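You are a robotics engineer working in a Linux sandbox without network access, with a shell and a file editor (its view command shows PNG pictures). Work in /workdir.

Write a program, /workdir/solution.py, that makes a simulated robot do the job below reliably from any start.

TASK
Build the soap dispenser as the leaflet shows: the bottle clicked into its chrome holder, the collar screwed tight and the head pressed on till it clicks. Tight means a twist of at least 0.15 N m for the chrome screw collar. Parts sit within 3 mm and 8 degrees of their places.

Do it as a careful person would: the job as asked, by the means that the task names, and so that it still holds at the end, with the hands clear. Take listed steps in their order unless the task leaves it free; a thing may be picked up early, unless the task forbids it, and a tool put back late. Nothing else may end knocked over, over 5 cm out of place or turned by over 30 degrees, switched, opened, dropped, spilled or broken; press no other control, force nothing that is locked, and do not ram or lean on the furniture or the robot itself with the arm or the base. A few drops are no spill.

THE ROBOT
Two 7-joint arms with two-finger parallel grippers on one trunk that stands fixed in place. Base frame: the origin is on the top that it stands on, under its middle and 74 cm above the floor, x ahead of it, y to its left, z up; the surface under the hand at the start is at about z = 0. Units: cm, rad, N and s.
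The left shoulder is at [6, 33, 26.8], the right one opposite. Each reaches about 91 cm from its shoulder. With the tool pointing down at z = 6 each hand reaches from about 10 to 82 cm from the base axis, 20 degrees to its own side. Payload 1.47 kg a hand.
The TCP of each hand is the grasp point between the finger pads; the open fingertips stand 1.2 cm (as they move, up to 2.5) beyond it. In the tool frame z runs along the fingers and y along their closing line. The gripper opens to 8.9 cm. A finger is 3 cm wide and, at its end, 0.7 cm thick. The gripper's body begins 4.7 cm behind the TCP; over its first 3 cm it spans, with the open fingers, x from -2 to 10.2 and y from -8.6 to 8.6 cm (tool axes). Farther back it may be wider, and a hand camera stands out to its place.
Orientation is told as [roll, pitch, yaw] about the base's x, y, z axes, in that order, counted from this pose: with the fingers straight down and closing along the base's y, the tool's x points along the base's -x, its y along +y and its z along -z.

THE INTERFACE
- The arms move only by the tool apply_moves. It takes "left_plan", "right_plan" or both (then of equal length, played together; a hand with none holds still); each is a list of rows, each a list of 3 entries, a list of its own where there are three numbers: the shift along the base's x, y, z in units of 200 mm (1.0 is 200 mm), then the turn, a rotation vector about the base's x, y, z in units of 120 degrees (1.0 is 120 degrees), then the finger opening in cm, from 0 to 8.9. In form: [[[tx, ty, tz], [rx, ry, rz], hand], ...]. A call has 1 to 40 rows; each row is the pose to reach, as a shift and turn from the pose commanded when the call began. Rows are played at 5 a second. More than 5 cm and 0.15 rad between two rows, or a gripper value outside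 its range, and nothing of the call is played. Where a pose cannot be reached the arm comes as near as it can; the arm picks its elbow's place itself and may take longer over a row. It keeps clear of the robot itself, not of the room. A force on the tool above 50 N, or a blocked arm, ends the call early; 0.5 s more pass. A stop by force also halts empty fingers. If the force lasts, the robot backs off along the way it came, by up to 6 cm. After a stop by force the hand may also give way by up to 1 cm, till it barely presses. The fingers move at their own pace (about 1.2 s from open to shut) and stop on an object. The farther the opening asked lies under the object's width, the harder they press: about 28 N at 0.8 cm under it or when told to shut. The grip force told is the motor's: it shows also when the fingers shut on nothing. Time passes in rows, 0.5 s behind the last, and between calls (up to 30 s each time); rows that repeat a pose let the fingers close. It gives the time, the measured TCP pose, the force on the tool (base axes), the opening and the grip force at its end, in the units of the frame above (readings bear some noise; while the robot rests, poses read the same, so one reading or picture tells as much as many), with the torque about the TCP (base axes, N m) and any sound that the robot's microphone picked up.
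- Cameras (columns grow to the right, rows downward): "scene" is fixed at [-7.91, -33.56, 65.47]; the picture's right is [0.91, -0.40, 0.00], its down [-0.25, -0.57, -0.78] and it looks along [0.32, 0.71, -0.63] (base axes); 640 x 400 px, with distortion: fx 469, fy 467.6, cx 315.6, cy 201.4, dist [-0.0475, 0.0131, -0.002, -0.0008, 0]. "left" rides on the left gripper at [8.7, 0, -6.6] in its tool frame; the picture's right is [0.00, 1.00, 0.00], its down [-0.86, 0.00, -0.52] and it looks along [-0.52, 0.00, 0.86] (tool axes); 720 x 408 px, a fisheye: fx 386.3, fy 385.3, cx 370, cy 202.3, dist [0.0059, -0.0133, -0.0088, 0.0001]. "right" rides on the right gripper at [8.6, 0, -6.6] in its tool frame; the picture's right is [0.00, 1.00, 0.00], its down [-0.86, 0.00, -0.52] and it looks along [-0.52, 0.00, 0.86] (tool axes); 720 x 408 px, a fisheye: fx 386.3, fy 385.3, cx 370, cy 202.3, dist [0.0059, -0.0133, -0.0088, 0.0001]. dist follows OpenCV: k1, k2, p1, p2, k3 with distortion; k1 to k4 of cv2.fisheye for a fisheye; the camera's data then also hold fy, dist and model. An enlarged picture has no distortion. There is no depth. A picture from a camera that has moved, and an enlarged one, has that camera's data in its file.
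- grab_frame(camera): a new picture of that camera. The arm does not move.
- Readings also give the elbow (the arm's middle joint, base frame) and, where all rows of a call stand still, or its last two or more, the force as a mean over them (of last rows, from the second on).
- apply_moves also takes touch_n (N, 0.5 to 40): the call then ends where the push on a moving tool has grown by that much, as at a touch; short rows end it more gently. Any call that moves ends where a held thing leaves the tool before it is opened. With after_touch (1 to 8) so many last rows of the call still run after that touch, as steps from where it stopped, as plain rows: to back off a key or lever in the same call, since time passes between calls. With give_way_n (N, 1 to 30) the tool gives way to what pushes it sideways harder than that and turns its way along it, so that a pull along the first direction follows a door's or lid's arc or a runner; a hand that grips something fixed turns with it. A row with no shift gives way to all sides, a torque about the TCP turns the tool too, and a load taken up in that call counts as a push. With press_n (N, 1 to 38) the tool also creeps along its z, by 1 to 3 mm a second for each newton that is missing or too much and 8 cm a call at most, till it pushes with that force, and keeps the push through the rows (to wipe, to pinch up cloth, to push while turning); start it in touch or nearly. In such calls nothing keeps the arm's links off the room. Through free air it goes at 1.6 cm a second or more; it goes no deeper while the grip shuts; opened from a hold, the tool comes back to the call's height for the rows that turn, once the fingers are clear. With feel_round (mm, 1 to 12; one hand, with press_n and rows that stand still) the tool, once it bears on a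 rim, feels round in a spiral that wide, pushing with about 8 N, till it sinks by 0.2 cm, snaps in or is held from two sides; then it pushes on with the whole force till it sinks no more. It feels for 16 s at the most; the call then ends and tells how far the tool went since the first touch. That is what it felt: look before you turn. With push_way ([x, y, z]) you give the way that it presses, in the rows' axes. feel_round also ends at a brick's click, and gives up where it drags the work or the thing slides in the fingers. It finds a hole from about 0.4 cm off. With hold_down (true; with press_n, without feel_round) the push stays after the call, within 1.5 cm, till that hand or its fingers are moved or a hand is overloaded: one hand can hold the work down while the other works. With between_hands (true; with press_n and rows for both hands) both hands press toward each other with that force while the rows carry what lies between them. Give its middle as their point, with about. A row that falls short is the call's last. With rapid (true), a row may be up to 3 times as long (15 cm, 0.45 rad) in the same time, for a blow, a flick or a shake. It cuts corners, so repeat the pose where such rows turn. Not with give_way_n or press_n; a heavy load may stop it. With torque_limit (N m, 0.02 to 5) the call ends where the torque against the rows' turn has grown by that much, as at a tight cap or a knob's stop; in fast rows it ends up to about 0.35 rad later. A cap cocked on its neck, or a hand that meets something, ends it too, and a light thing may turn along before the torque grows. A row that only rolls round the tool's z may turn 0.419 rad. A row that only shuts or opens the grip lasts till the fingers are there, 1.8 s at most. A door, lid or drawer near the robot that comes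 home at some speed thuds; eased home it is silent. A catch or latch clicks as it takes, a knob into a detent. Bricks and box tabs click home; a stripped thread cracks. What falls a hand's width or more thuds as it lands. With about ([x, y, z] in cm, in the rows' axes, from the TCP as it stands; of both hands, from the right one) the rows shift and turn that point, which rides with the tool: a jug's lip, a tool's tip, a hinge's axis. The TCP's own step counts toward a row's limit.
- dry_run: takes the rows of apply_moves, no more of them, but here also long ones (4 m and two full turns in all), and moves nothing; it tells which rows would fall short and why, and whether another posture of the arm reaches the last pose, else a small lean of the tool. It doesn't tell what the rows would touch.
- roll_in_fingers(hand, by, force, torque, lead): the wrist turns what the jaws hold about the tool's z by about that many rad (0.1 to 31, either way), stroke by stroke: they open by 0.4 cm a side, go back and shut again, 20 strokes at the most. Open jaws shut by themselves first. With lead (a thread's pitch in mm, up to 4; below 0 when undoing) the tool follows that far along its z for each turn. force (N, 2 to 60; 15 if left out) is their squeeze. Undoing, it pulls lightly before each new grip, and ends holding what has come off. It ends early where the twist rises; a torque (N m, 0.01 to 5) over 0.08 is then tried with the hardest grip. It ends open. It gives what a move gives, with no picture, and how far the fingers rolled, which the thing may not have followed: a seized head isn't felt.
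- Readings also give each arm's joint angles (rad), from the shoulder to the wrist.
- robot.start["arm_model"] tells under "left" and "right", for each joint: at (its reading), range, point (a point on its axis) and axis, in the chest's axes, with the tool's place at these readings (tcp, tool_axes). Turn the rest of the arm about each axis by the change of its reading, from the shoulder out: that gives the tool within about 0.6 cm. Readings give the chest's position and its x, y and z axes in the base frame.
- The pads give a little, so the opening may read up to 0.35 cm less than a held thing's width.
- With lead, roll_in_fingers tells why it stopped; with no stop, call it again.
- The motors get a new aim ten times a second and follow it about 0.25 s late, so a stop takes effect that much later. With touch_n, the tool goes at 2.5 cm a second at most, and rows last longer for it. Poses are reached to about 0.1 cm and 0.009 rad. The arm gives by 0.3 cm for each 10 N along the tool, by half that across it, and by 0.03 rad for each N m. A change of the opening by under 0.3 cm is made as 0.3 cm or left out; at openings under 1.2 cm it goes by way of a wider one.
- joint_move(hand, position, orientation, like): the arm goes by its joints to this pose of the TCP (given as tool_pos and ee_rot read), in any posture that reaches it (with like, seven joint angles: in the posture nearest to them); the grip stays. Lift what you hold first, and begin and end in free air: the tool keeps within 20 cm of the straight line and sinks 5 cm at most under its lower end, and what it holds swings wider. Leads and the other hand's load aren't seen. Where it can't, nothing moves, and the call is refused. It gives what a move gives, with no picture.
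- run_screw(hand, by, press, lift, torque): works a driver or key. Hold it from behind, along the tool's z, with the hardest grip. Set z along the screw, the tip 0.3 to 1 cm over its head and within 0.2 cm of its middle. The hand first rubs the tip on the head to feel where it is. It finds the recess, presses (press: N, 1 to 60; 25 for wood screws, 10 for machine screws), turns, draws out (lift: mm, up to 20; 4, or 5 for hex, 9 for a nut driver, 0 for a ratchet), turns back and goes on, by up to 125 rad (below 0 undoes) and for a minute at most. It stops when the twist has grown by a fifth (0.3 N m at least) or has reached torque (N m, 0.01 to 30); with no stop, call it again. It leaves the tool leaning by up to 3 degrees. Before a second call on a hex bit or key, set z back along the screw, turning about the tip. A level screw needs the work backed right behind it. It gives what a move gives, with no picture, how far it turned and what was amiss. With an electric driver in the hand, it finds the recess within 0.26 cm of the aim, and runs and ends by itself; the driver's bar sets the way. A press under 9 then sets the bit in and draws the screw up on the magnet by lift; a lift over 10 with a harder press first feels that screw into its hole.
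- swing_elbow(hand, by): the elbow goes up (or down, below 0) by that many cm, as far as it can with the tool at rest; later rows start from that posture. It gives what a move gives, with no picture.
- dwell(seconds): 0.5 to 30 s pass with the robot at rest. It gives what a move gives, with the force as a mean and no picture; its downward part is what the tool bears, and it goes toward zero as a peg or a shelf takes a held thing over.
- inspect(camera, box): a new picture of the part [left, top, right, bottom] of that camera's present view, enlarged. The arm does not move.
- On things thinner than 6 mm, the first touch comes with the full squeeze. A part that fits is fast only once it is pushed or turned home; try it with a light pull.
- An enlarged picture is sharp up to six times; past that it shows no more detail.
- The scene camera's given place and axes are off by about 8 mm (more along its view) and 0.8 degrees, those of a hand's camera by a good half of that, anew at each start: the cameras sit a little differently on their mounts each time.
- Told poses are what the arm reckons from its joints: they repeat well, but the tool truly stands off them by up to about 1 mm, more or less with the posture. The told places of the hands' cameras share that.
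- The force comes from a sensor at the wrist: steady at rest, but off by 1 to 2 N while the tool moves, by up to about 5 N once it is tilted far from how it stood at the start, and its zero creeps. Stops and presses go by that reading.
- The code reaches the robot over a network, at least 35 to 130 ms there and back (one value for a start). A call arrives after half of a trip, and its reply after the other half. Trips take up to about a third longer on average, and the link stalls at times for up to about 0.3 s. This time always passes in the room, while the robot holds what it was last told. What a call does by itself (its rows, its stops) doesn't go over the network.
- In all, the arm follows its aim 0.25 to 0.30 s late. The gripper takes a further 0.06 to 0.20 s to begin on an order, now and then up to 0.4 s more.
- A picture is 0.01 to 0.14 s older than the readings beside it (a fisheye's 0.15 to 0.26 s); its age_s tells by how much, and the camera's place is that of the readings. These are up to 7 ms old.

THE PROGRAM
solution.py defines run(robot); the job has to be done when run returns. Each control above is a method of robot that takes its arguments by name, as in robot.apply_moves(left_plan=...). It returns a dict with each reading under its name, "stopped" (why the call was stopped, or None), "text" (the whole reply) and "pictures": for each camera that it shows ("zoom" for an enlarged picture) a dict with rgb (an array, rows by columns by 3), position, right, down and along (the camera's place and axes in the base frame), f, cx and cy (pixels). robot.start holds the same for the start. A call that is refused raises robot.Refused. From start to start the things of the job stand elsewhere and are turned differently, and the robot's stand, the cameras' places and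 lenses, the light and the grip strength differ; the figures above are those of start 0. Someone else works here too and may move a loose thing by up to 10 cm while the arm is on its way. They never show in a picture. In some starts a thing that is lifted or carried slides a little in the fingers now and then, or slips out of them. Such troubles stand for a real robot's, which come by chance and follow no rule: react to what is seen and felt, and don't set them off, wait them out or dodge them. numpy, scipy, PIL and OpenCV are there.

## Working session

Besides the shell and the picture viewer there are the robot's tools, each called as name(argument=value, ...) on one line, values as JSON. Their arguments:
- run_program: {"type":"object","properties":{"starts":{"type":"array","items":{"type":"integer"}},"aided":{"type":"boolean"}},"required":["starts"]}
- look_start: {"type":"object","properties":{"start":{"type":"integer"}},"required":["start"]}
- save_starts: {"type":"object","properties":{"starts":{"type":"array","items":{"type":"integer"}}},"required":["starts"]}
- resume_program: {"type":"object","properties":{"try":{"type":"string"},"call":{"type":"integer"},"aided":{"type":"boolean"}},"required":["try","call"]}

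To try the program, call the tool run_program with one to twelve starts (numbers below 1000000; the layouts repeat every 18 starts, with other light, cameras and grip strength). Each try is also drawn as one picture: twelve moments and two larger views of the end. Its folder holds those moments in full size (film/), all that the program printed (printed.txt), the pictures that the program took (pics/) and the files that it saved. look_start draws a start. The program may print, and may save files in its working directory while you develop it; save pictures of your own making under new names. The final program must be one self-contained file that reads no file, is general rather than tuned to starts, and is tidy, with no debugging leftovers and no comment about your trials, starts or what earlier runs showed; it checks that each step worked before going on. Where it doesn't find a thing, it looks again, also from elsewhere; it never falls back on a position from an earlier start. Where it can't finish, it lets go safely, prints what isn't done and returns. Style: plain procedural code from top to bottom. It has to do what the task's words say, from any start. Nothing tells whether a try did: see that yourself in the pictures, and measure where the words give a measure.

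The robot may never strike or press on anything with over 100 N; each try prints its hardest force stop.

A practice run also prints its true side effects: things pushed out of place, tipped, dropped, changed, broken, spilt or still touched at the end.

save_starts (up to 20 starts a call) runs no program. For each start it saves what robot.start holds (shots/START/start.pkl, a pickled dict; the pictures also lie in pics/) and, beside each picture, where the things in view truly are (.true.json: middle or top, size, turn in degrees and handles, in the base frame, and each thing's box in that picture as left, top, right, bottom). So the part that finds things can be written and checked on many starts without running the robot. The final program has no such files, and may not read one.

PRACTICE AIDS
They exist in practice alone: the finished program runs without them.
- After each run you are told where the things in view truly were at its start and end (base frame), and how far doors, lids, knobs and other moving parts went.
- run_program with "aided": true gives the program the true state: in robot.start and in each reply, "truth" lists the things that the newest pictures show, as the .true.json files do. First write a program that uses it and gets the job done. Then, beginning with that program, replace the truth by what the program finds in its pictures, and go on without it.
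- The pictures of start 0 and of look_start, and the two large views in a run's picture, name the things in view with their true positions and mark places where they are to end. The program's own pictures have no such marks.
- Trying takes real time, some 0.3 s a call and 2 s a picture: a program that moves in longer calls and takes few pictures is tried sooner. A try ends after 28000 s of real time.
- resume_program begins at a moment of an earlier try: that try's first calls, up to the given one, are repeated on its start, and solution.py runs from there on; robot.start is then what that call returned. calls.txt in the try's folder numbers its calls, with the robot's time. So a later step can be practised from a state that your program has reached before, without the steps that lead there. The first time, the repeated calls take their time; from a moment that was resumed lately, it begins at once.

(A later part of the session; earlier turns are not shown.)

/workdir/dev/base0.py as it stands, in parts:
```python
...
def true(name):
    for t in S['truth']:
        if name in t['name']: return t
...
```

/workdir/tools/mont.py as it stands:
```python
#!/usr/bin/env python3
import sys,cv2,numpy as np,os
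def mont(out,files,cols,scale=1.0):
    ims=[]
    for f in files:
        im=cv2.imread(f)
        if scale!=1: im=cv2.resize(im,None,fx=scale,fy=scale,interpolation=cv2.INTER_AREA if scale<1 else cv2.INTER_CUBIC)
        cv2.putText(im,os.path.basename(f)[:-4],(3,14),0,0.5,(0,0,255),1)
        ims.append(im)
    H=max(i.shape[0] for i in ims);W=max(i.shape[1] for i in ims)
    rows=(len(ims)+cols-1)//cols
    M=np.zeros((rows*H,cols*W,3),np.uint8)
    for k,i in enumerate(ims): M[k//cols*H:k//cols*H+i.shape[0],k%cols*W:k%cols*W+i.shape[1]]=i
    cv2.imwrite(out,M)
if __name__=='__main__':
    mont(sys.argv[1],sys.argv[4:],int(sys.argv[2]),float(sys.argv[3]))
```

run_program(starts=[7], aided=true)

```text
start 7: the program ran to its end; ended at 124 s after 90 calls; force stops 0; side effects: none; picture: runs/004_start7/film.png
truly, at the start (base frame, cm): blue neck seal middle [38.4, 14.5, 0.5], turned -30.0 degrees; white pump chamber middle [23.8, 0.7, 1.0], turned 109.0 degrees; steel valve ball middle [10.6, -7.5, 2.5], turned -50.0 degrees; steel pump spring middle [8.0, 4.1, 1.3], turned -145.0 degrees; green pump piston middle [16.0, -6.7, 4.2], turned -50.0 degrees; frosted square bottle middle [31.5, 30.8, 2.9], turned -162.0 degrees; chrome screw collar middle [15.9, 22.0, 1.7], turned 84.0 degrees; chrome pump head middle [28.2, 16.6, 1.4], turned -13.0 degrees; leaflet middle [54.6, 10.8, 13.3], turned -93.0 degrees; pump parts board middle [16.9, -11.4, 4.4], turned -50.0 degrees
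truly, at the end (base frame, cm): blue neck seal middle [38.4, 14.5, 0.5], turned -30.0 degrees; white pump chamber middle [23.8, 0.7, 1.0], turned 109.0 degrees; steel valve ball middle [10.6, -7.5, 2.5], turned -50.0 degrees; steel pump spring middle [8.0, 4.1, 1.3], turned -145.0 degrees; green pump piston middle [16.0, -6.7, 4.2], turned -50.0 degrees; frosted square bottle middle [31.5, 30.8, 2.9], turned -162.0 degrees; chrome screw collar middle [15.9, 22.0, 1.7], turned 84.0 degrees; chrome pump head middle [28.2, 16.6, 1.4], turned -13.0 degrees; wash bag middle [38.4, -41.8, 6.3], turned 6.0 degrees; wash bag middle [38.5, 64.1, 6.3], turned -6.0 degrees; pump parts board middle [16.9, -11.4, 4.4], turned -50.0 degrees; leaflet middle [54.6, 10.8, 13.3], turned -93.0 degrees
t': 105.8}
grip [30.04, -35.07, 34.97] [0.002, 0.002, -0.003] F [0.0, 0.5, -0.3] M [-0.07, 0.01, 0.0] o 4.03 0.1 {'t': 110.5, "right joints allow a turn about the tool's z of": [6.283, -1.571]}
grip [30.04, -35.07, 34.97] [0.002, 0.002, -0.003] F [0.1, 0.5, -0.2] M [-0.08, 0.01, 0.0] o 1.51 0.1 {'t': 112.3, "right joints allow a turn about the tool's z of": [6.283, -1.571]}
grip [30.04, -35.07, 34.97] [0.002, 0.002, -0.003] F [0.1, 0.5, -0.2] M [-0.06, 0.03, 0.0] o 0.0 20.4 {'t': 113.9, "right joints allow a turn about the tool's z of": [6.283, -1.571]}
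dwell [30.04, -35.07, 34.97] [0.002, 0.002, -0.003] F [-0.1, 0.4, -0.2] M [-0.06, -0.01, -0.01] o 0.0 20.2 {'t': 115.0}
dwell [30.04, -35.07, 34.97] [0.002, 0.002, -0.003] F [0.1, 0.6, -0.3] M [-0.09, 0.02, 0.0] o 0.0 20.3 {'t': 116.1}
dwell [30.04, -35.07, 34.97] [0.002, 0.002, -0.003] F [0.2, 0.4, -0.2] M [-0.07, 0.03, -0.01] o 0.0 20.3 {'t': 117.1}
dwell [30.04, -35.07, 34.97] [0.002, 0.002, -0.003] F [0.0, 0.5, -0.3] M [-0.08, 0.01, 0.0] o 0.0 20.7 {'t': 118.2}
small [30.04, -35.07, 34.97] [0.002, 0.002, -0.003] F [0.2, 0.5, -0.2] M [-0.07, 0.04, 0.0] o 0.0 20.1 {'t': 118.9, "right joints allow a turn about the tool's z of": [6.283, -1.571]}
small [30.04, -35.07, 34.97] [0.002, 0.002, -0.003] F [0.1, 0.6, -0.3] M [-0.09, 0.02, 0.0] o 0.0 20.4 {'t': 119.7, "right joints allow a turn about the tool's z of": [6.283, -1.571]}
small [30.04, -35.07, 34.97] [0.002, 0.002, -0.003] F [0.2, 0.6, -0.2] M [-0.08, 0.03, 0.0] o 0.0 20.6 {'t': 120.4, "right joints allow a turn about the tool's z of": [6.283, -1.571]}
small [30.04, -35.07, 34.97] [0.002, 0.002, -0.003] F [0.0, 0.6, -0.4] M [-0.09, 0.01, 0.0] o 0.0 20.6 {'t': 121.2, "right joints allow a turn about the tool's z of": [6.283, -1.571]}
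small [30.14, -35.06, 34.96] [0.002, 0.002, -0.003] F [0.1, 0.7, 0.1] M [-0.1, 0.03, -0.01] o 0.0 20.8 {'t': 122.1, "right joints allow a turn about the tool's z of": [6.283, -1.571]}
small [30.14, -35.06, 34.96] [0.002, 0.002, -0.003] F [0.1, 0.6, 0.2] M [-0.09, 0.03, -0.01] o 0.0 20.5 {'t': 122.8, "right joints allow a turn about the tool's z of": [6.283, -1.571]}
small [30.14, -35.06, 34.97] [0.002, 0.002, -0.003] F [0.1, 0.7, 0.2] M [-0.1, 0.03, 0.0] o 0.0 20.6 {'t': 123.6, "right joints allow a turn about the tool's z of": [6.283, -1.571]}
small [30.14, -35.06, 34.96] [0.002, 0.002, -0.003] F [0.2, 0.5, 0.0] M [-0.08, 0.04, 0.0] o 0.0 20.5 {'t': 124.4, "right joints allow a turn about the tool's z of": [6.283, -1.571]}
```

```bash
cd /workdir; ls runs/004*; ls runs/004*/pics/*.png | wc -l; head -32 runs/004*/printed.txt | cut -c1-200
```

```text
calls.txt
film
film.png
pics
printed.txt
shots.pkl
solution.py
45
holder [21.31, 9.83, 18.21] [0.005, 0.344, -0.803] F [0.0, -0.1, 0.1] M [0.02, -0.01, -0.01] o 8.87 0.0 {'t': 3.5}
holder [24.44, 14.72, 17.25] [0.002, -0.059, -2.302] F [0.1, 0.1, 0.0] M [-0.01, 0.0, -0.01] o 8.87 0.0 {'t': 8.6}
holder [13.83, 4.51, 15.42] [0.002, -0.311, 0.693] F [-0.1, 0.1, 0.0] M [0.0, 0.0, -0.02] o 8.87 0.0 {'t': 11.5}
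seal [38.98, 13.79, 16.77] [0.0, 0.342, -0.803] F [0.0, 0.1, 0.0] M [-0.02, -0.02, -0.01] o 8.87 0.1 {'t': 16.1}
seal [42.07, 18.67, 15.74] [-0.002, -0.057, -2.306] F [0.0, 0.0, -0.1] M [-0.01, 0.0, 0.0] o 8.87 0.2 {'t': 18.6}
seal [31.44, 8.56, 14.0] [-0.005, -0.309, 0.694] F [0.0, 0.0, -0.1] M [0.02, 0.0, 0.0] o 8.87 0.0 {'t': 21.9}
bottle [32.03, 30.1, 19.15] [-0.002, 0.34, -0.798] F [0.0, 0.0, 0.1] M [0.0, -0.01, 0.0] o 8.87 0.0 {'t': 26.4}
bottle [35.14, 34.94, 18.15] [-0.005, -0.058, -2.3] F [0.0, 0.1, 0.1] M [-0.01, 0.0, 0.0] o 8.87 0.0 {'t': 28.6}
bottle [24.52, 24.84, 16.33] [-0.004, -0.312, 0.698] F [0.1, 0.1, 0.0] M [0.0, 0.0, 0.0] o 8.87 0.1 {'t': 32.1}
collar [16.45, 21.3, 17.96] [0.0, 0.342, -0.803] F [0.0, 0.0, 0.0] M [0.0, -0.01, 0.0] o 8.87 0.0 {'t': 34.3}
collar [19.56, 26.13, 17.0] [-0.005, -0.059, -2.3] F [0.0, 0.0, 0.1] M [0.01, 0.0, 0.0] o 8.87 0.0 {'t': 39.5}
collar [8.96, 16.01, 15.13] [0.002, -0.309, 0.696] F [0.0, -0.1, 0.1] M [0.02, -0.01, 0.0] o 8.87 0.0 {'t': 42.1}
head [28.77, 15.98, 17.64] [-0.007, 0.342, -0.806] F [0.0, -0.1, 0.1] M [0.02, -0.03, -0.01] o 8.87 0.2 {'t': 45.2}
head [31.8, 20.77, 16.64] [-0.002, -0.061, -2.298] F [-0.1, -0.2, 0.2] M [0.03, -0.01, 0.01] o 8.87 0.1 {'t': 49.8}
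head [21.28, 10.66, 14.85] [-0.002, -0.309, 0.694] F [-0.1, -0.4, 0.1] M [0.06, -0.01, 0.02] o 8.87 0.1 {'t': 52.7}
holder [21.3, 11.15, 18.34] [-0.003, 0.34, 0.798] F [-0.2, -0.3, -0.7] M [0.02, 0.01, 0.0] o 8.87 0.1 {'t': 57.5}
holder [24.5, 6.34, 17.39] [0.0, -0.059, 2.295] F [0.2, -0.3, 0.0] M [0.03, 0.03, 0.0] o 8.87 0.1 {'t': 63.3}
holder [13.71, 16.43, 15.53] [0.001, -0.307, -0.702] F [0.3, -0.5, -0.4] M [0.06, 0.03, 0.01] o 8.87 0.1 {'t': 67.0}
chamber [24.4, 1.35, 17.37] [0.002, 0.344, 0.798] F [0.4, 0.2, -0.2] M [-0.03, 0.05, -0.01] o 8.87 0.0 {'t': 69.8}
chamber [27.54, -3.44, 16.38] [0.0, -0.063, 2.295] F [0.2, 0.0, -0.1] M [0.0, 0.03, -0.01] o 8.87 0.0 {'t': 74.8}
chamber [16.79, 6.61, 14.54] [0.002, -0.307, -0.698] F [0.2, 0.2, 0.2] M [-0.02, 0.03, -0.01] o 8.87 0.0 {'t': 77.9}
ball [11.22, -6.91, 18.82] [0.002, 0.344, 0.802] F [0.5, 0.2, 0.5] M [0.0, 0.07, -0.02] o 8.87 0.0 {'t': 80.9}
ball [14.28, -11.64, 17.91] [-0.002, -0.058, 2.3] F [0.2, 0.0, 0.4] M [0.01, 0.04, 0.0] o 8.87 0.1 {'t': 86.4}
ball refused it found no way there; nothing moved
piston [16.57, -6.09, 20.55] [-0.002, 0.344, 0.796] F [-0.1, 0.4, 0.2] M [-0.06, 0.0, 0.01] o 8.87 0.0 {'t': 88.6}
piston [19.62, -10.87, 19.53] [0.0, -0.054, 2.302] F [-0.1, 0.2, -0.2] M [-0.01, 0.0, 0.0] o 8.87 0.0 {'t': 90.7}
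piston [8.97, -0.77, 17.8] [0.003, -0.307, -0.703] F [-0.3, 0.3, 0.1] M [-0.02, -0.03, 0.01] o 8.87 0.1 {'t': 94.0}
spring [8.64, 4.76, 17.64] [-0.004, 0.341, 0.796] F [0.4, -0.1, -0.3] M [0.0, 0.06, -0.01] o 8.87 0.0 {'t': 97.1}
spring [11.69, -0.02, 16.76] [-0.001, -0.063, 2.297] F [0.2, -0.2, -0.1] M [0.04, 0.03, 0.0] o 8.87 0.1 {'t': 102.6}
spring [0.99, 10.0, 14.86] [-0.002, -0.305, -0.703] F [0.7, -0.3, -0.4] M [0.04, 0.09, -0.01] o 8.87 0.0 {'t': 105.8}
grip [30.04, -35.07, 34.97] [0.002, 0.002, -0.003] F [0.0, 0.5, -0.3] M [-0.07, 0.01, 0.0] o 4.03 0.1 {'t': 110.5, "right joints allow a turn about the tool's z of": [6.283, -1.571]}
grip [30.04, -35.07, 34.97] [0.002, 0.002, -0.003] F [0.1, 0.5, -0.2] M [-0.08, 0.01, 0.0] o 1.51 0.1 {'t': 112.3, "right joints allow a turn about the tool's z of": [6.283, -1.571]}
```

```bash
cd /workdir; f=($(ls runs/004*/pics/*zoom.png)); tools/mont.py /tmp/a.png 3 0.85 ${f[@]:0:15}; tools/mont.py /tmp/b.png 3 0.85 ${f[@]:18:11} $(ls runs/004*/pics/*right.png | tail -4)
```

```text
(no output)
```

View /tmp/a.png

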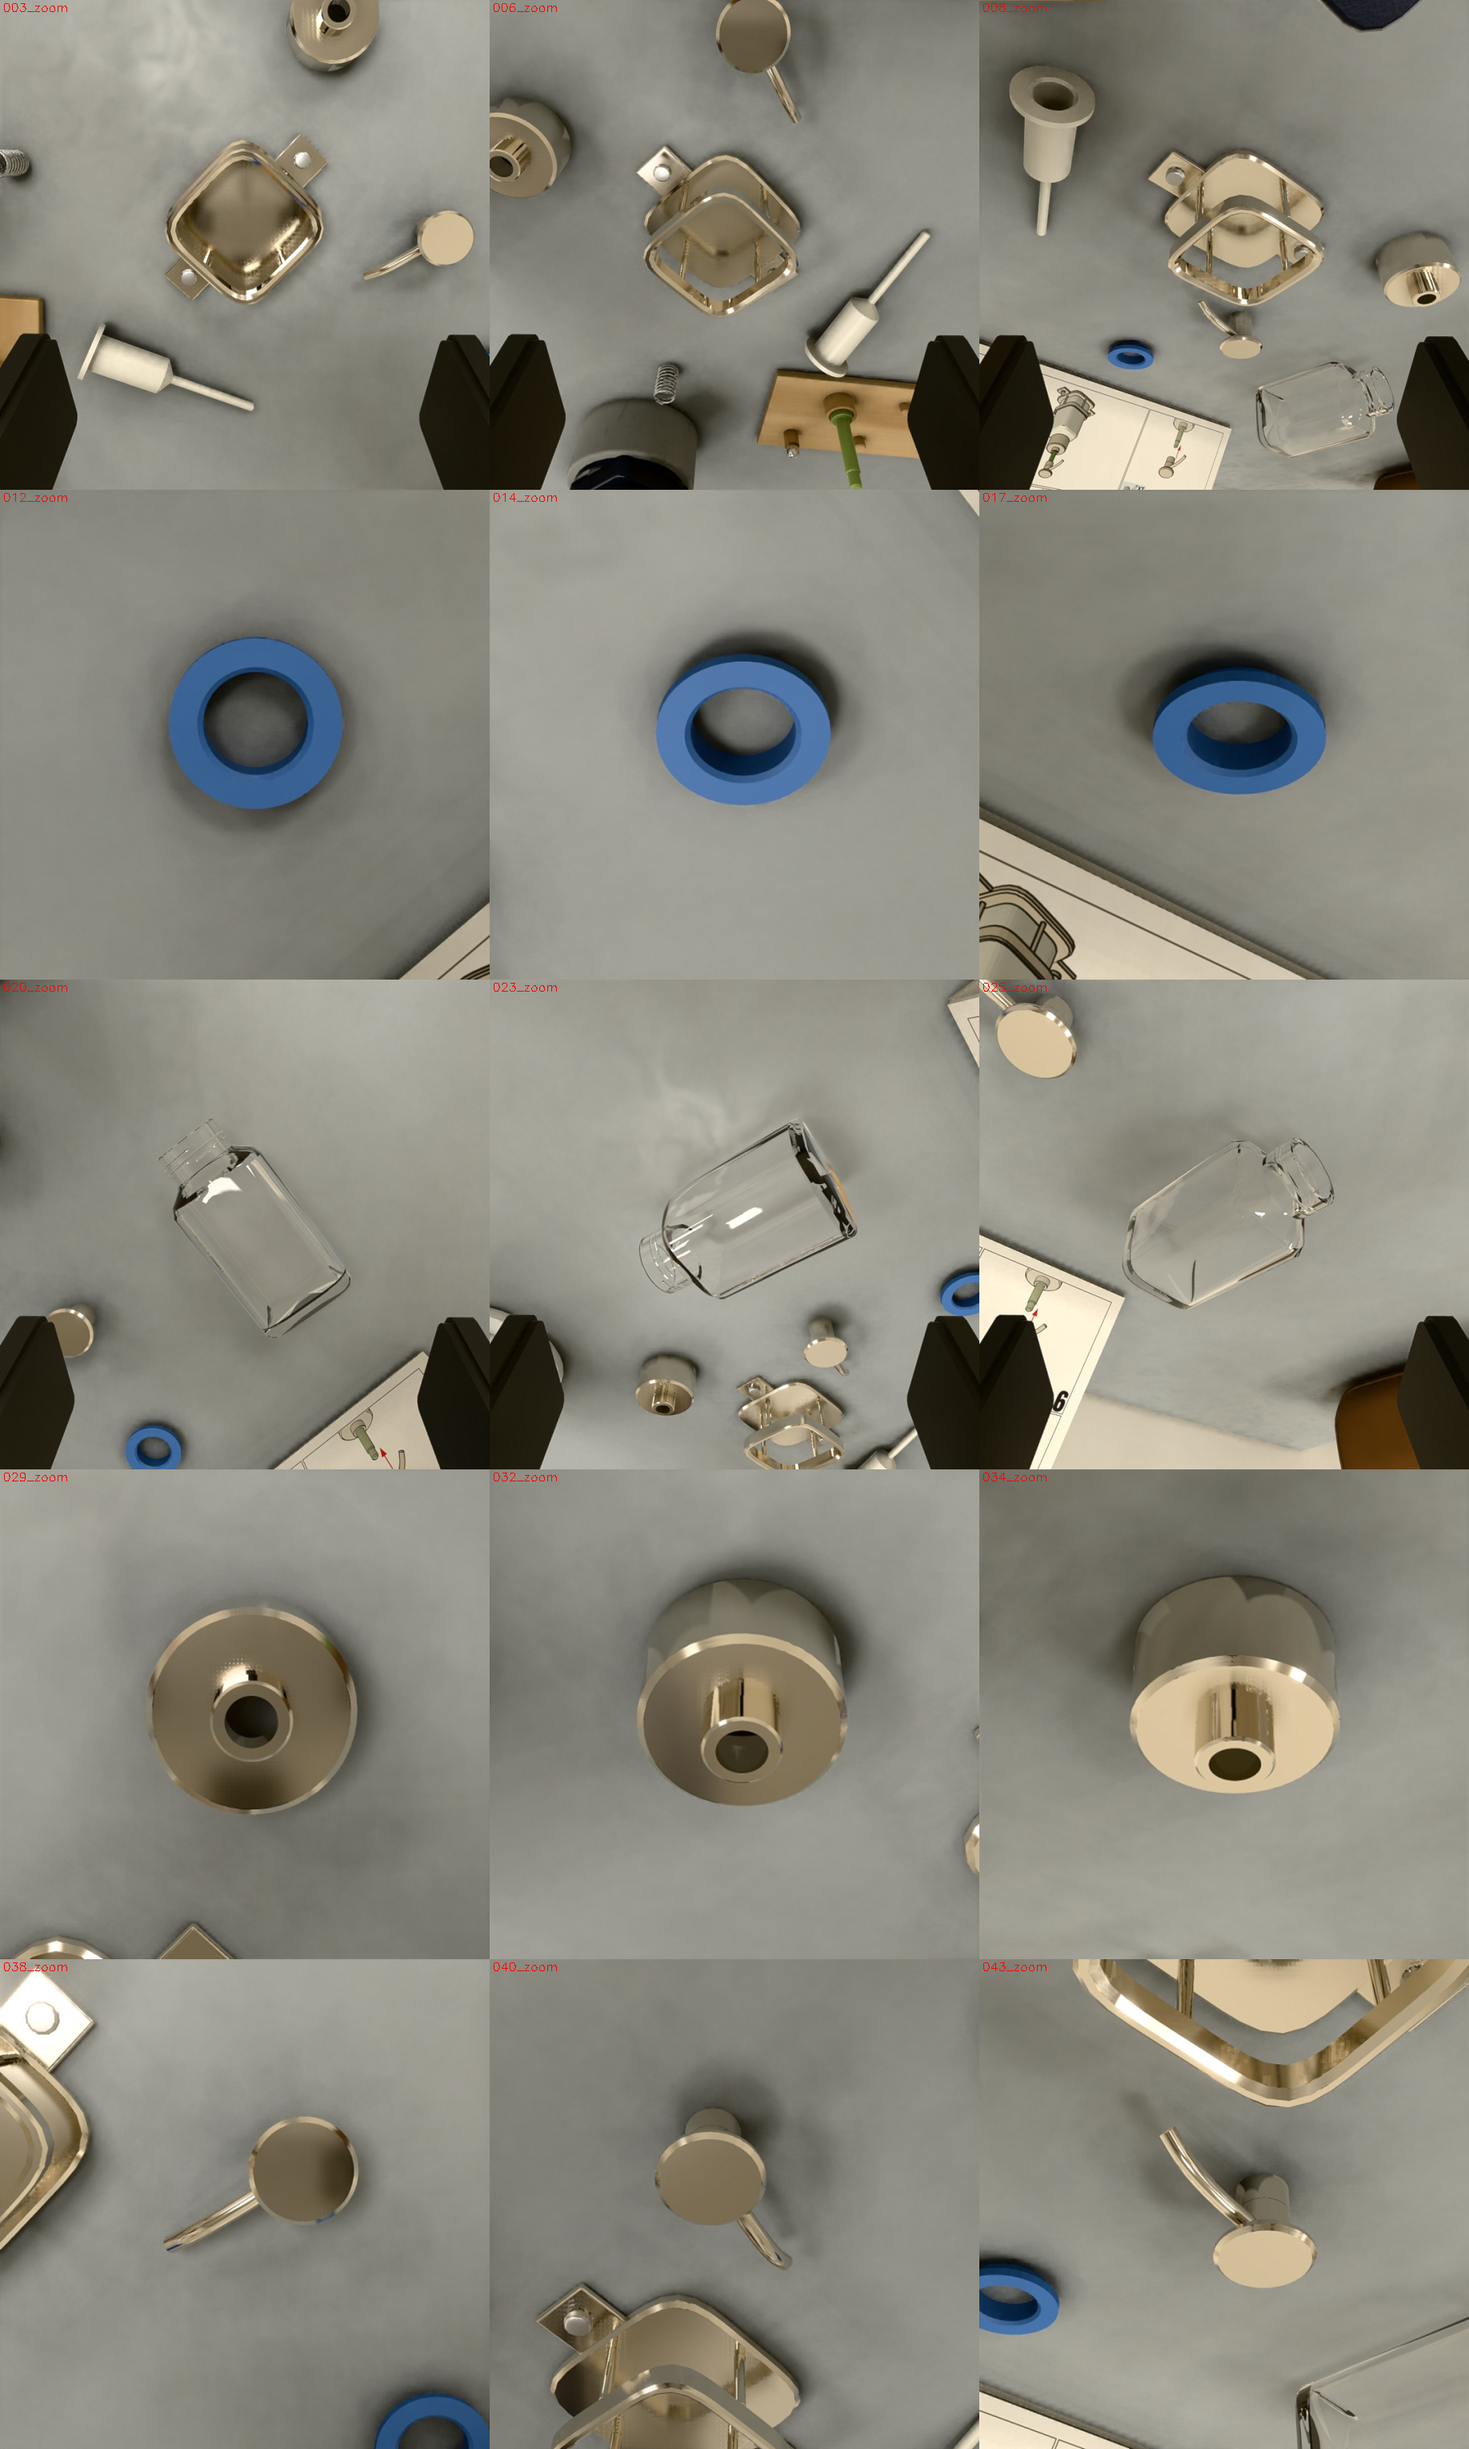

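View /tmp/b.png

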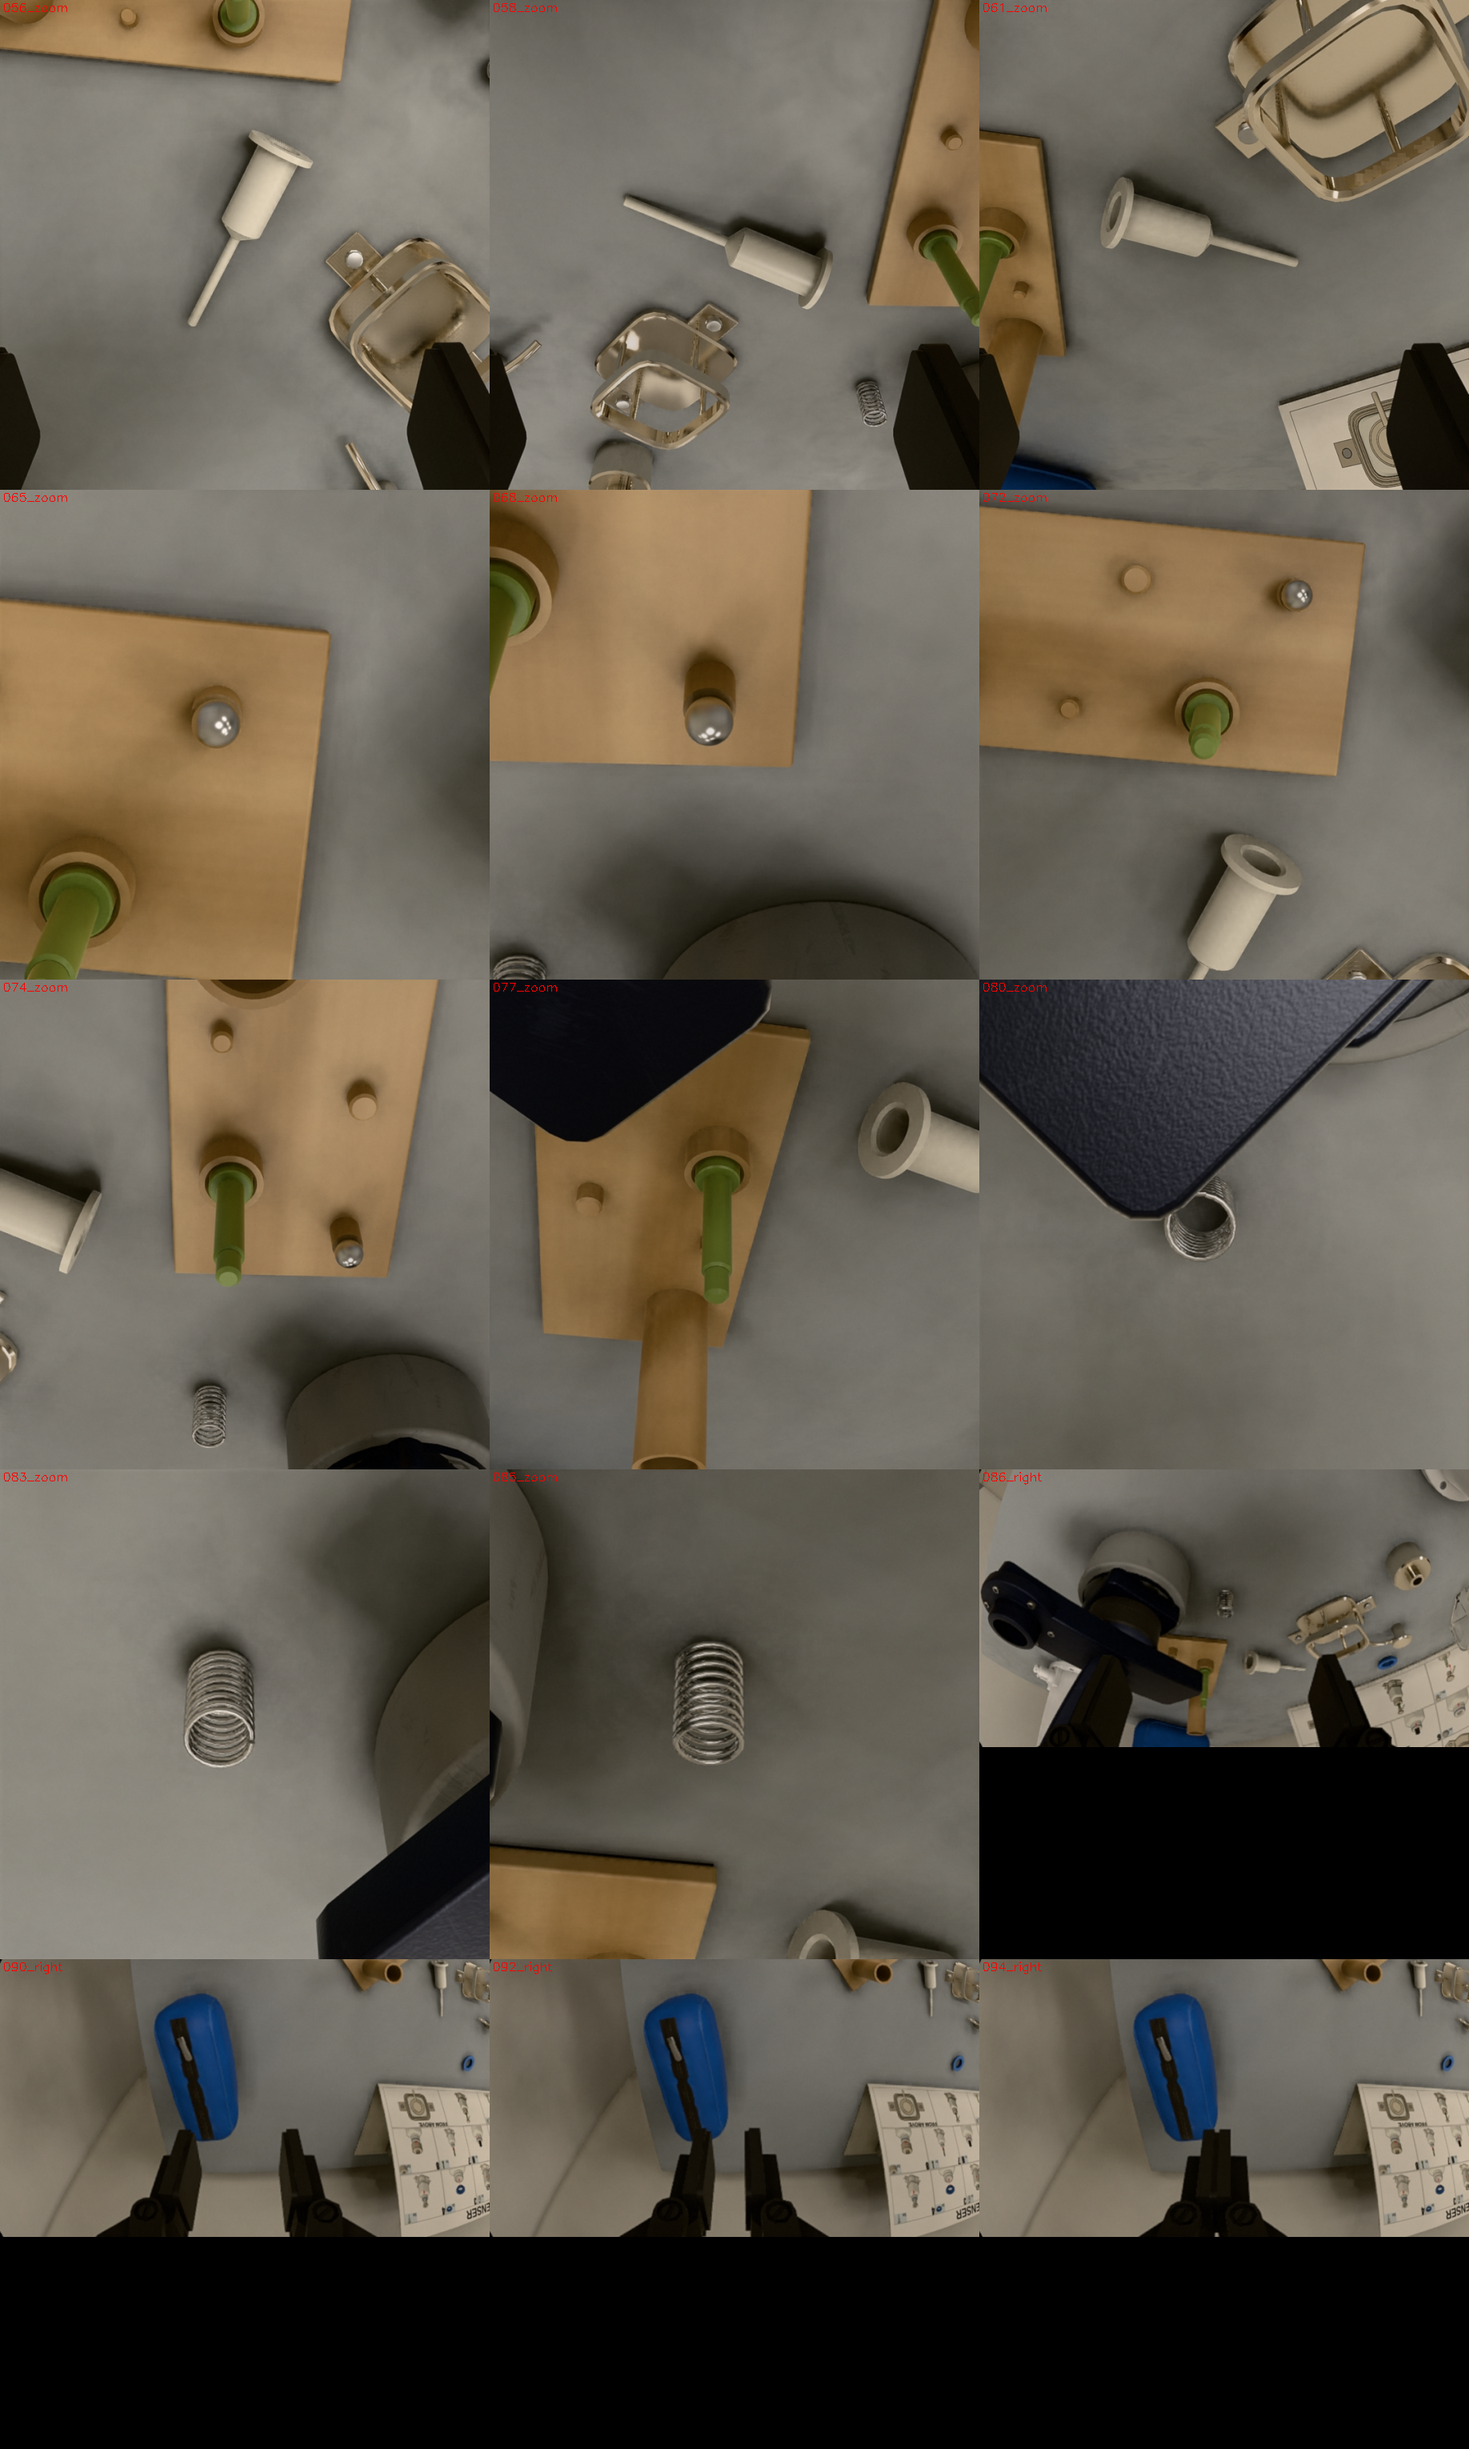

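```bash
cd /workdir; cat > /tmp/t.py <<'EOF'
import pickle,numpy as np
from scipy.spatial.transform import Rotation as Rot
np.set_printoptions(precision=4,suppress=True,linewidth=200)
DOWN=np.diag([-1.0,1.0,-1.0])
sh=pickle.load(open('runs/004_start7/shots.pkl','rb'))
am=pickle.load(open('shots/7/start.pkl','rb'))['arm_model']
def fk(h,q):
    m=am[h];R=np.eye(3);t=np.zeros(3)
    for a,p,d in zip(m['axis'],m['point'],np.array(q)-m['at']):
        a=np.array(a)/np.linalg.norm(a);Q=Rot.from_rotvec(a*d).as_matrix();t=t+R@(p-Q@p);R=R@Q
    return R@m['tcp']+t+[0,0,26.8],R@np.array(m['tool_axes']).T
for s in sh[::2]:
    h=s['hand'];st=s['state'];p=np.array(st[h+'_tool_pos']);R=Rot.from_euler('xyz',st[h+'_ee_rot']).as_matrix()@DOWN
    A=np.c_[s['right'],s['down'],s['along']]
    pf,Rf=fk(h,st[h+'_joint angles'])
    print(h[0],s['tag'][:4],R.T@(s['position']-p),Rot.from_matrix(R.T@A).as_rotvec(),'fk',Rf.T@(s['position']-pf),Rot.from_matrix(Rf.T@A).as_rotvec(),s.get('box'),s['f'],s['cx'],s['cy'])
for s in range(0,18,3):
    d=pickle.load(open(f'shots/{s}/start.pkl','rb'))
    for h in ('left','right'):
        c=d['pictures'][h];p=np.array(d[h+'_tool_pos']);R=Rot.from_euler('xyz',d[h+'_ee_rot']).as_matrix()@DOWN
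        print(s,h,R.T@(c['position']-p),Rot.from_matrix(R.T@np.c_[c['right'],c['down'],c['along']]).as_rotvec(),c['f'],c['cx'],c['cy'],c['dist'],c['rgb'].shape,c['rgb'].mean((0,1)))
EOF
python3 /tmp/t.py
```

```text
l hold [ 8.764  -0.0443 -6.6438] [-0.4242 -0.4259  1.5274] fk [ 8.7828 -0.0599 -6.6094] [-0.4238 -0.4274  1.527 ] [184, 99, 552, 307] 678.8 364.5 358.5
l hold [ 8.6847  0.1299 -6.6882] [-0.426  -0.423   1.5286] fk [ 8.7108  0.1534 -6.6595] [-0.4274 -0.4235  1.5287] [186, 98, 553, 306] 681.2 361.1 360.5
l seal [ 8.8075 -0.0646 -6.609 ] [-0.4251 -0.4257  1.5269] fk [ 8.7717 -0.0323 -6.6138] [-0.4254 -0.425   1.5273] [290, 157, 448, 246] 1729.1 364.5 363.3
l seal [ 8.7139  0.1125 -6.6978] [-0.4267 -0.4239  1.5268] fk [ 8.7661  0.1651 -6.6602] [-0.4268 -0.423   1.5291] [292, 157, 449, 246] 1740.4 357.5 363.8
l bott [ 8.8009 -0.0688 -6.6241] [-0.4235 -0.4241  1.5275] fk [ 8.8093 -0.0733 -6.588 ] [-0.4226 -0.426   1.5277] [186, 97, 553, 305] 680.8 360.9 362.4
l bott [ 8.6605  0.108  -6.671 ] [-0.4269 -0.423   1.5277] fk [ 8.6621  0.1188 -6.6499] [-0.4281 -0.4239  1.5268] [186, 98, 553, 306] 681.2 361.1 360.5
l coll [ 8.7973 -0.0785 -6.6232] [-0.425  -0.4244  1.527 ] fk [ 8.7616 -0.0438 -6.6888] [-0.425  -0.4267  1.5268] [291, 157, 448, 246] 1740.4 362.2 363.8
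l coll [ 8.7057  0.1314 -6.6838] [-0.4264 -0.4258  1.5277] fk [ 8.7187  0.1066 -6.705 ] [-0.4262 -0.4245  1.5271] [291, 158, 448, 247] 1740.4 362.2 359.1
l head [ 8.7755 -0.0507 -6.6202] [-0.4252 -0.4247  1.5274] fk [ 8.7943 -0.0353 -6.5711] [-0.4235 -0.4249  1.5277] [265, 143, 475, 262] 1281.1 359.9 359.3
l head [ 8.7035  0.1339 -6.6836] [-0.4261 -0.4234  1.5273] fk [ 8.7186  0.2064 -6.5931] [-0.4281 -0.4238  1.5287] [265, 142, 475, 261] 1281.1 359.9 362.7
r hold [ 8.7071  0.0701 -6.594 ] [-0.4256 -0.4223  1.527 ] fk [ 8.6837  0.0063 -6.5744] [-0.4259 -0.4219  1.5267] [185, 98, 552, 306] 681.2 363.2 360.5
r hold [ 8.6881 -0.0859 -6.5729] [-0.4273 -0.4238  1.5276] fk [ 8.7123 -0.0315 -6.5848] [-0.4249 -0.4234  1.5286] [186, 99, 553, 307] 681.2 361.1 358.5
r cham [ 8.6974  0.046  -6.5398] [-0.4246 -0.4242  1.5287] fk [ 8.6759  0.0283 -6.5307] [-0.4254 -0.424   1.5294] [198, 105, 539, 299] 744.8 363.5 360.5
r cham [ 8.7468 -0.0897 -6.5917] [-0.4248 -0.4251  1.529 ] fk [ 8.7013 -0.0645 -6.5637] [-0.4245 -0.4256  1.5286] [198, 105, 539, 298] 744.8 363.5 361.7
r ball [ 8.7039  0.07   -6.5587] [-0.4268 -0.4244  1.529 ] fk [ 8.7081  0.074  -6.5585] [-0.4266 -0.4246  1.5283] [291, 158, 448, 247] 1740.4 362.2 359.1
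r ball [ 8.6064  0.1053 -6.5702] [-0.4267 -0.4263  1.5284] fk [ 8.6138  0.078  -6.6094] [-0.4249 -0.4276  1.5281] None 386.3 370.0 202.3
r pist [ 8.6356  0.1149 -6.5857] [-0.427  -0.4275  1.5279] fk [ 8.6536  0.1503 -6.5588] [-0.4269 -0.4251  1.5288] [250, 136, 486, 270] 1130.1 366.5 357.6
r pist [ 8.7251 -0.0872 -6.5744] [-0.425  -0.4237  1.5287] fk [ 8.7167 -0.1087 -6.5624] [-0.4258 -0.4243  1.5262] None 386.3 370.0 202.3
r spri [ 8.626   0.0891 -6.5762] [-0.4259 -0.4265  1.5277] fk [ 8.6052  0.0998 -6.5463] [-0.427  -0.4249  1.5266] [291, 155, 449, 244] 1729.1 359.9 372.6
r spri [ 8.7179 -0.0995 -6.592 ] [-0.4259 -0.4239  1.5273] fk [ 8.705  -0.0835 -6.5443] [-0.426  -0.4252  1.5272] None 386.3 370.0 202.3
r fing [ 8.7631 -0.0131 -6.5825] [-0.4256 -0.4243  1.5277] fk [ 8.76   -0.0623 -6.5861] [-0.4248 -0.4238  1.5281] None 386.3 370.0 202.3
0 left [ 8.6796 -0.1147 -6.64  ] [-0.4247 -0.4241  1.5271] 386.3 370.0 202.3 [ 0.0059 -0.0133 -0.0088  0.0001] (408, 720, 3) [168.2938 163.4989 151.2335]
0 right [ 8.63 -0.05 -6.6 ] [-0.4246 -0.4242  1.5283] 386.3 370.0 202.3 [ 0.0059 -0.0133 -0.0088  0.0001] (408, 720, 3) [149.3123 147.7156 141.3812]
3 left [ 8.76 -0.05 -6.65] [-0.4247 -0.4248  1.5281] 386.3 370.0 202.3 [ 0.0059 -0.0133 -0.0088  0.0001] (408, 720, 3) [142.7904 138.7692 131.5279]
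3 right [ 8.6661 -0.0804 -6.5694] [-0.4256 -0.4256  1.5284] 386.3 370.0 202.3 [ 0.0059 -0.0133 -0.0088  0.0001] (408, 720, 3) [113.4619 117.6076 119.9702]
6 left [ 8.61  0.15 -6.69] [-0.4259 -0.4254  1.5292] 386.3 370.0 202.3 [ 0.0059 -0.0133 -0.0088  0.0001] (408, 720, 3) [149.3035 143.4825 132.3202]
6 right [ 8.71  0.07 -6.56] [-0.4256 -0.4264  1.5291] 386.3 370.0 202.3 [ 0.0059 -0.0133 -0.0088  0.0001] (408, 720, 3) [112.1167 109.4857 104.224 ]
9 left [ 8.8    -0.0276 -6.67  ] [-0.425 -0.425  1.525] 386.3 370.0 202.3 [ 0.0059 -0.0133 -0.0088  0.0001] (408, 720, 3) [153.9112 153.0637 143.7008]
9 right [ 8.7  -0.05 -6.56] [-0.4253 -0.4246  1.5264] 386.3 370.0 202.3 [ 0.0059 -0.0133 -0.0088  0.0001] (408, 720, 3) [151.0949 150.3302 141.8803]
12 left [ 8.6803  0.0787 -6.6899] [-0.4255 -0.424   1.5251] 386.3 370.0 202.3 [ 0.0059 -0.0133 -0.0088  0.0001] (408, 720, 3) [142.8984 141.4987 133.3828]
12 right [ 8.72  0.02 -6.55] [-0.4271 -0.4251  1.5269] 386.3 370.0 202.3 [ 0.0059 -0.0133 -0.0088  0.0001] (408, 720, 3) [145.5074 153.5809 148.1863]
15 left [ 8.67    0.0867 -6.6702] [-0.4257 -0.4248  1.5271] 386.3 370.0 202.3 [ 0.0059 -0.0133 -0.0088  0.0001] (408, 720, 3) [128.8127 127.1799 121.4288]
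15 right [ 8.71    0.0634 -6.5801] [-0.4255 -0.4242  1.5282] 386.3 370.0 202.3 [ 0.0059 -0.0133 -0.0088  0.0001] (408, 720, 3) [110.4378 114.8816 113.6764]
```

save_starts(starts=[18,19,25,37,1015])

```text
shots/18: start.pkl, pics/000_scene.true.json, pics/000_right.true.json, pics/000_left.true.json
shots/19: start.pkl, pics/000_scene.true.json, pics/000_right.true.json, pics/000_left.true.json
shots/25: start.pkl, pics/000_scene.true.json, pics/000_right.true.json, pics/000_left.true.json
shots/37: start.pkl, pics/000_scene.true.json, pics/000_right.true.json, pics/000_left.true.json
shots/1015: start.pkl, pics/000_scene.true.json, pics/000_right.true.json, pics/000_left.true.json
```

```bash
cd /workdir; python3 -c "
import pickle,json
for s in (0,18,1,19,37,7,25,1015):
    d=pickle.load(open(f'shots/{s}/start.pkl','rb'))
    print(s,d['left_tool_pos'],d['pictures']['scene']['position'],[(t['name'].split()[-1],t['centre'],t['yaw']) for t in json.load(open(f'shots/{s}/pics/000_scene.true.json'))['things']][:3])
"
```

```text
0 [39.06, 45.61, 30.56] [ -7.91 -33.56  65.47] [('seal', [28.0, 31.1, 0.5], 54.0), ('chamber', [9.2, 17.7, 1.0], -171.0), ('ball', [14.3, 2.6, 2.5], -77.0)]
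18 [40.39, 52.72, 35.89] [ -4.52 -29.51  78.97] [('seal', [28.0, 31.1, 0.5], 54.0), ('chamber', [9.2, 17.7, 1.0], -171.0), ('ball', [14.3, 2.6, 2.5], -77.0)]
1 [36.17, 53.65, 26.26] [-32.16 -38.71 103.06] [('seal', [41.7, 24.3, 0.5], -21.0), ('chamber', [31.0, 20.4, 2.6], -128.0), ('ball', [15.4, 11.0, 2.5], -82.0)]
19 [41.12, 49.07, 26.2] [-13.6  -23.05  77.09] [('seal', [41.7, 24.3, 0.5], -21.0), ('chamber', [31.0, 20.4, 2.6], -128.0), ('ball', [15.4, 11.0, 2.5], -82.0)]
37 [42.88, 46.71, 32.13] [-29.96 -25.1  112.6 ] [('seal', [41.7, 24.3, 0.5], -21.0), ('chamber', [31.0, 20.4, 2.6], -128.0), ('ball', [15.4, 11.0, 2.5], -82.0)]
7 [37.51, 27.14, 34.43] [ 3.3  10.84 98.2 ] [('seal', [38.4, 14.5, 0.5], -30.0), ('chamber', [23.8, 0.7, 1.0], 109.0), ('ball', [10.6, -7.5, 2.5], -50.0)]
25 [49.07, 45.11, 34.21] [-22.08 -43.63  66.18] [('seal', [38.4, 14.6, 0.5], -30.0), ('chamber', [23.8, 0.7, 1.0], 109.0), ('ball', [10.6, -7.5, 2.5], -50.0)]
1015 [45.11, 37.88, 24.96] [-23.65 -31.15  73.53] [('seal', [38.4, 14.5, 0.5], -30.0), ('chamber', [23.8, 0.7, 1.0], 109.0), ('ball', [10.6, -7.5, 2.5], -50.0)]
```

```bash
cd /workdir; cat > /tmp/t.py <<'EOF'
import pickle,numpy as np
from scipy.spatial.transform import Rotation as Rot
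np.set_printoptions(precision=3,suppress=True,linewidth=200)
DOWN=np.diag([-1.0,1.0,-1.0])
sh=pickle.load(open('runs/004_start7/shots.pkl','rb'))
for h in ('left','right'):
    A=[];b=[]
    for s in sh:
        if s['hand']!=h: continue
        st=s['state'];p=np.array(st[h+'_tool_pos']);R=Rot.from_euler('xyz',st[h+'_ee_rot']).as_matrix()@DOWN
        A.append(np.c_[R,np.eye(3)]);b.append(s['position']-p)
    A=np.vstack(A);b=np.hstack(b);x=np.linalg.lstsq(A,b,rcond=None)[0]
    print(h,x,(A@x-b).reshape(-1,3).std(0)); print((A@x-b).reshape(-1,3).T)
print([ (s['position'],s['along']) for s in sh[-5:]])
EOF
python3 /tmp/t.py
```

```text
left [ 8.649 -0.004 -6.612 -0.129  0.054  0.057] [0.02  0.012 0.009]
[[-0.033  0.004  0.001  0.001  0.019 -0.008  0.013  0.003  0.014  0.011 -0.035 -0.045  0.019  0.015  0.016  0.016 -0.015 -0.026  0.016  0.016]
 [ 0.012 -0.017 -0.013 -0.013 -0.012  0.002  0.02   0.02  -0.001  0.02  -0.014 -0.004  0.008 -0.016 -0.001 -0.001  0.002  0.009 -0.005  0.005]
 [-0.011 -0.002 -0.005 -0.015  0.007  0.016 -0.004 -0.004 -0.005 -0.013  0.005 -0.005 -0.003  0.018  0.006  0.006  0.007 -0.01   0.006  0.006]]
right [ 8.65   0.005 -6.638 -0.098 -0.031 -0.065] [0.014 0.017 0.016]
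[[-0.004 -0.001 -0.027 -0.037 -0.014 -0.014  0.022  0.012  0.003  0.009  0.009  0.008 -0.004  0.001  0.001 -0.01  -0.016  0.008  0.008  0.015  0.015  0.015]
 [-0.028 -0.015  0.028  0.028 -0.005 -0.013 -0.009 -0.019 -0.021  0.001  0.001 -0.008  0.03   0.006  0.006  0.032  0.004  0.006  0.016 -0.013 -0.013 -0.013]
 [-0.043 -0.009  0.008 -0.002  0.011 -0.015  0.008  0.018 -0.009  0.01  -0.     0.011 -0.014  0.018  0.018  0.033 -0.005 -0.002 -0.002 -0.01  -0.01  -0.01 ]]
[(array([-6.92, 16.6 , 18.53]), array([ 0.571, -0.485, -0.662])), (array([-6.92, 16.59, 18.53]), array([ 0.572, -0.485, -0.662])), (array([ 21.29, -35.07,  41.57]), array([ 0.514,  0.001, -0.858])), (array([ 21.29, -35.07,  41.57]), array([ 0.514,  0.001, -0.858])), (array([ 21.29, -35.07,  41.57]), array([ 0.514,  0.001, -0.858]))]
```

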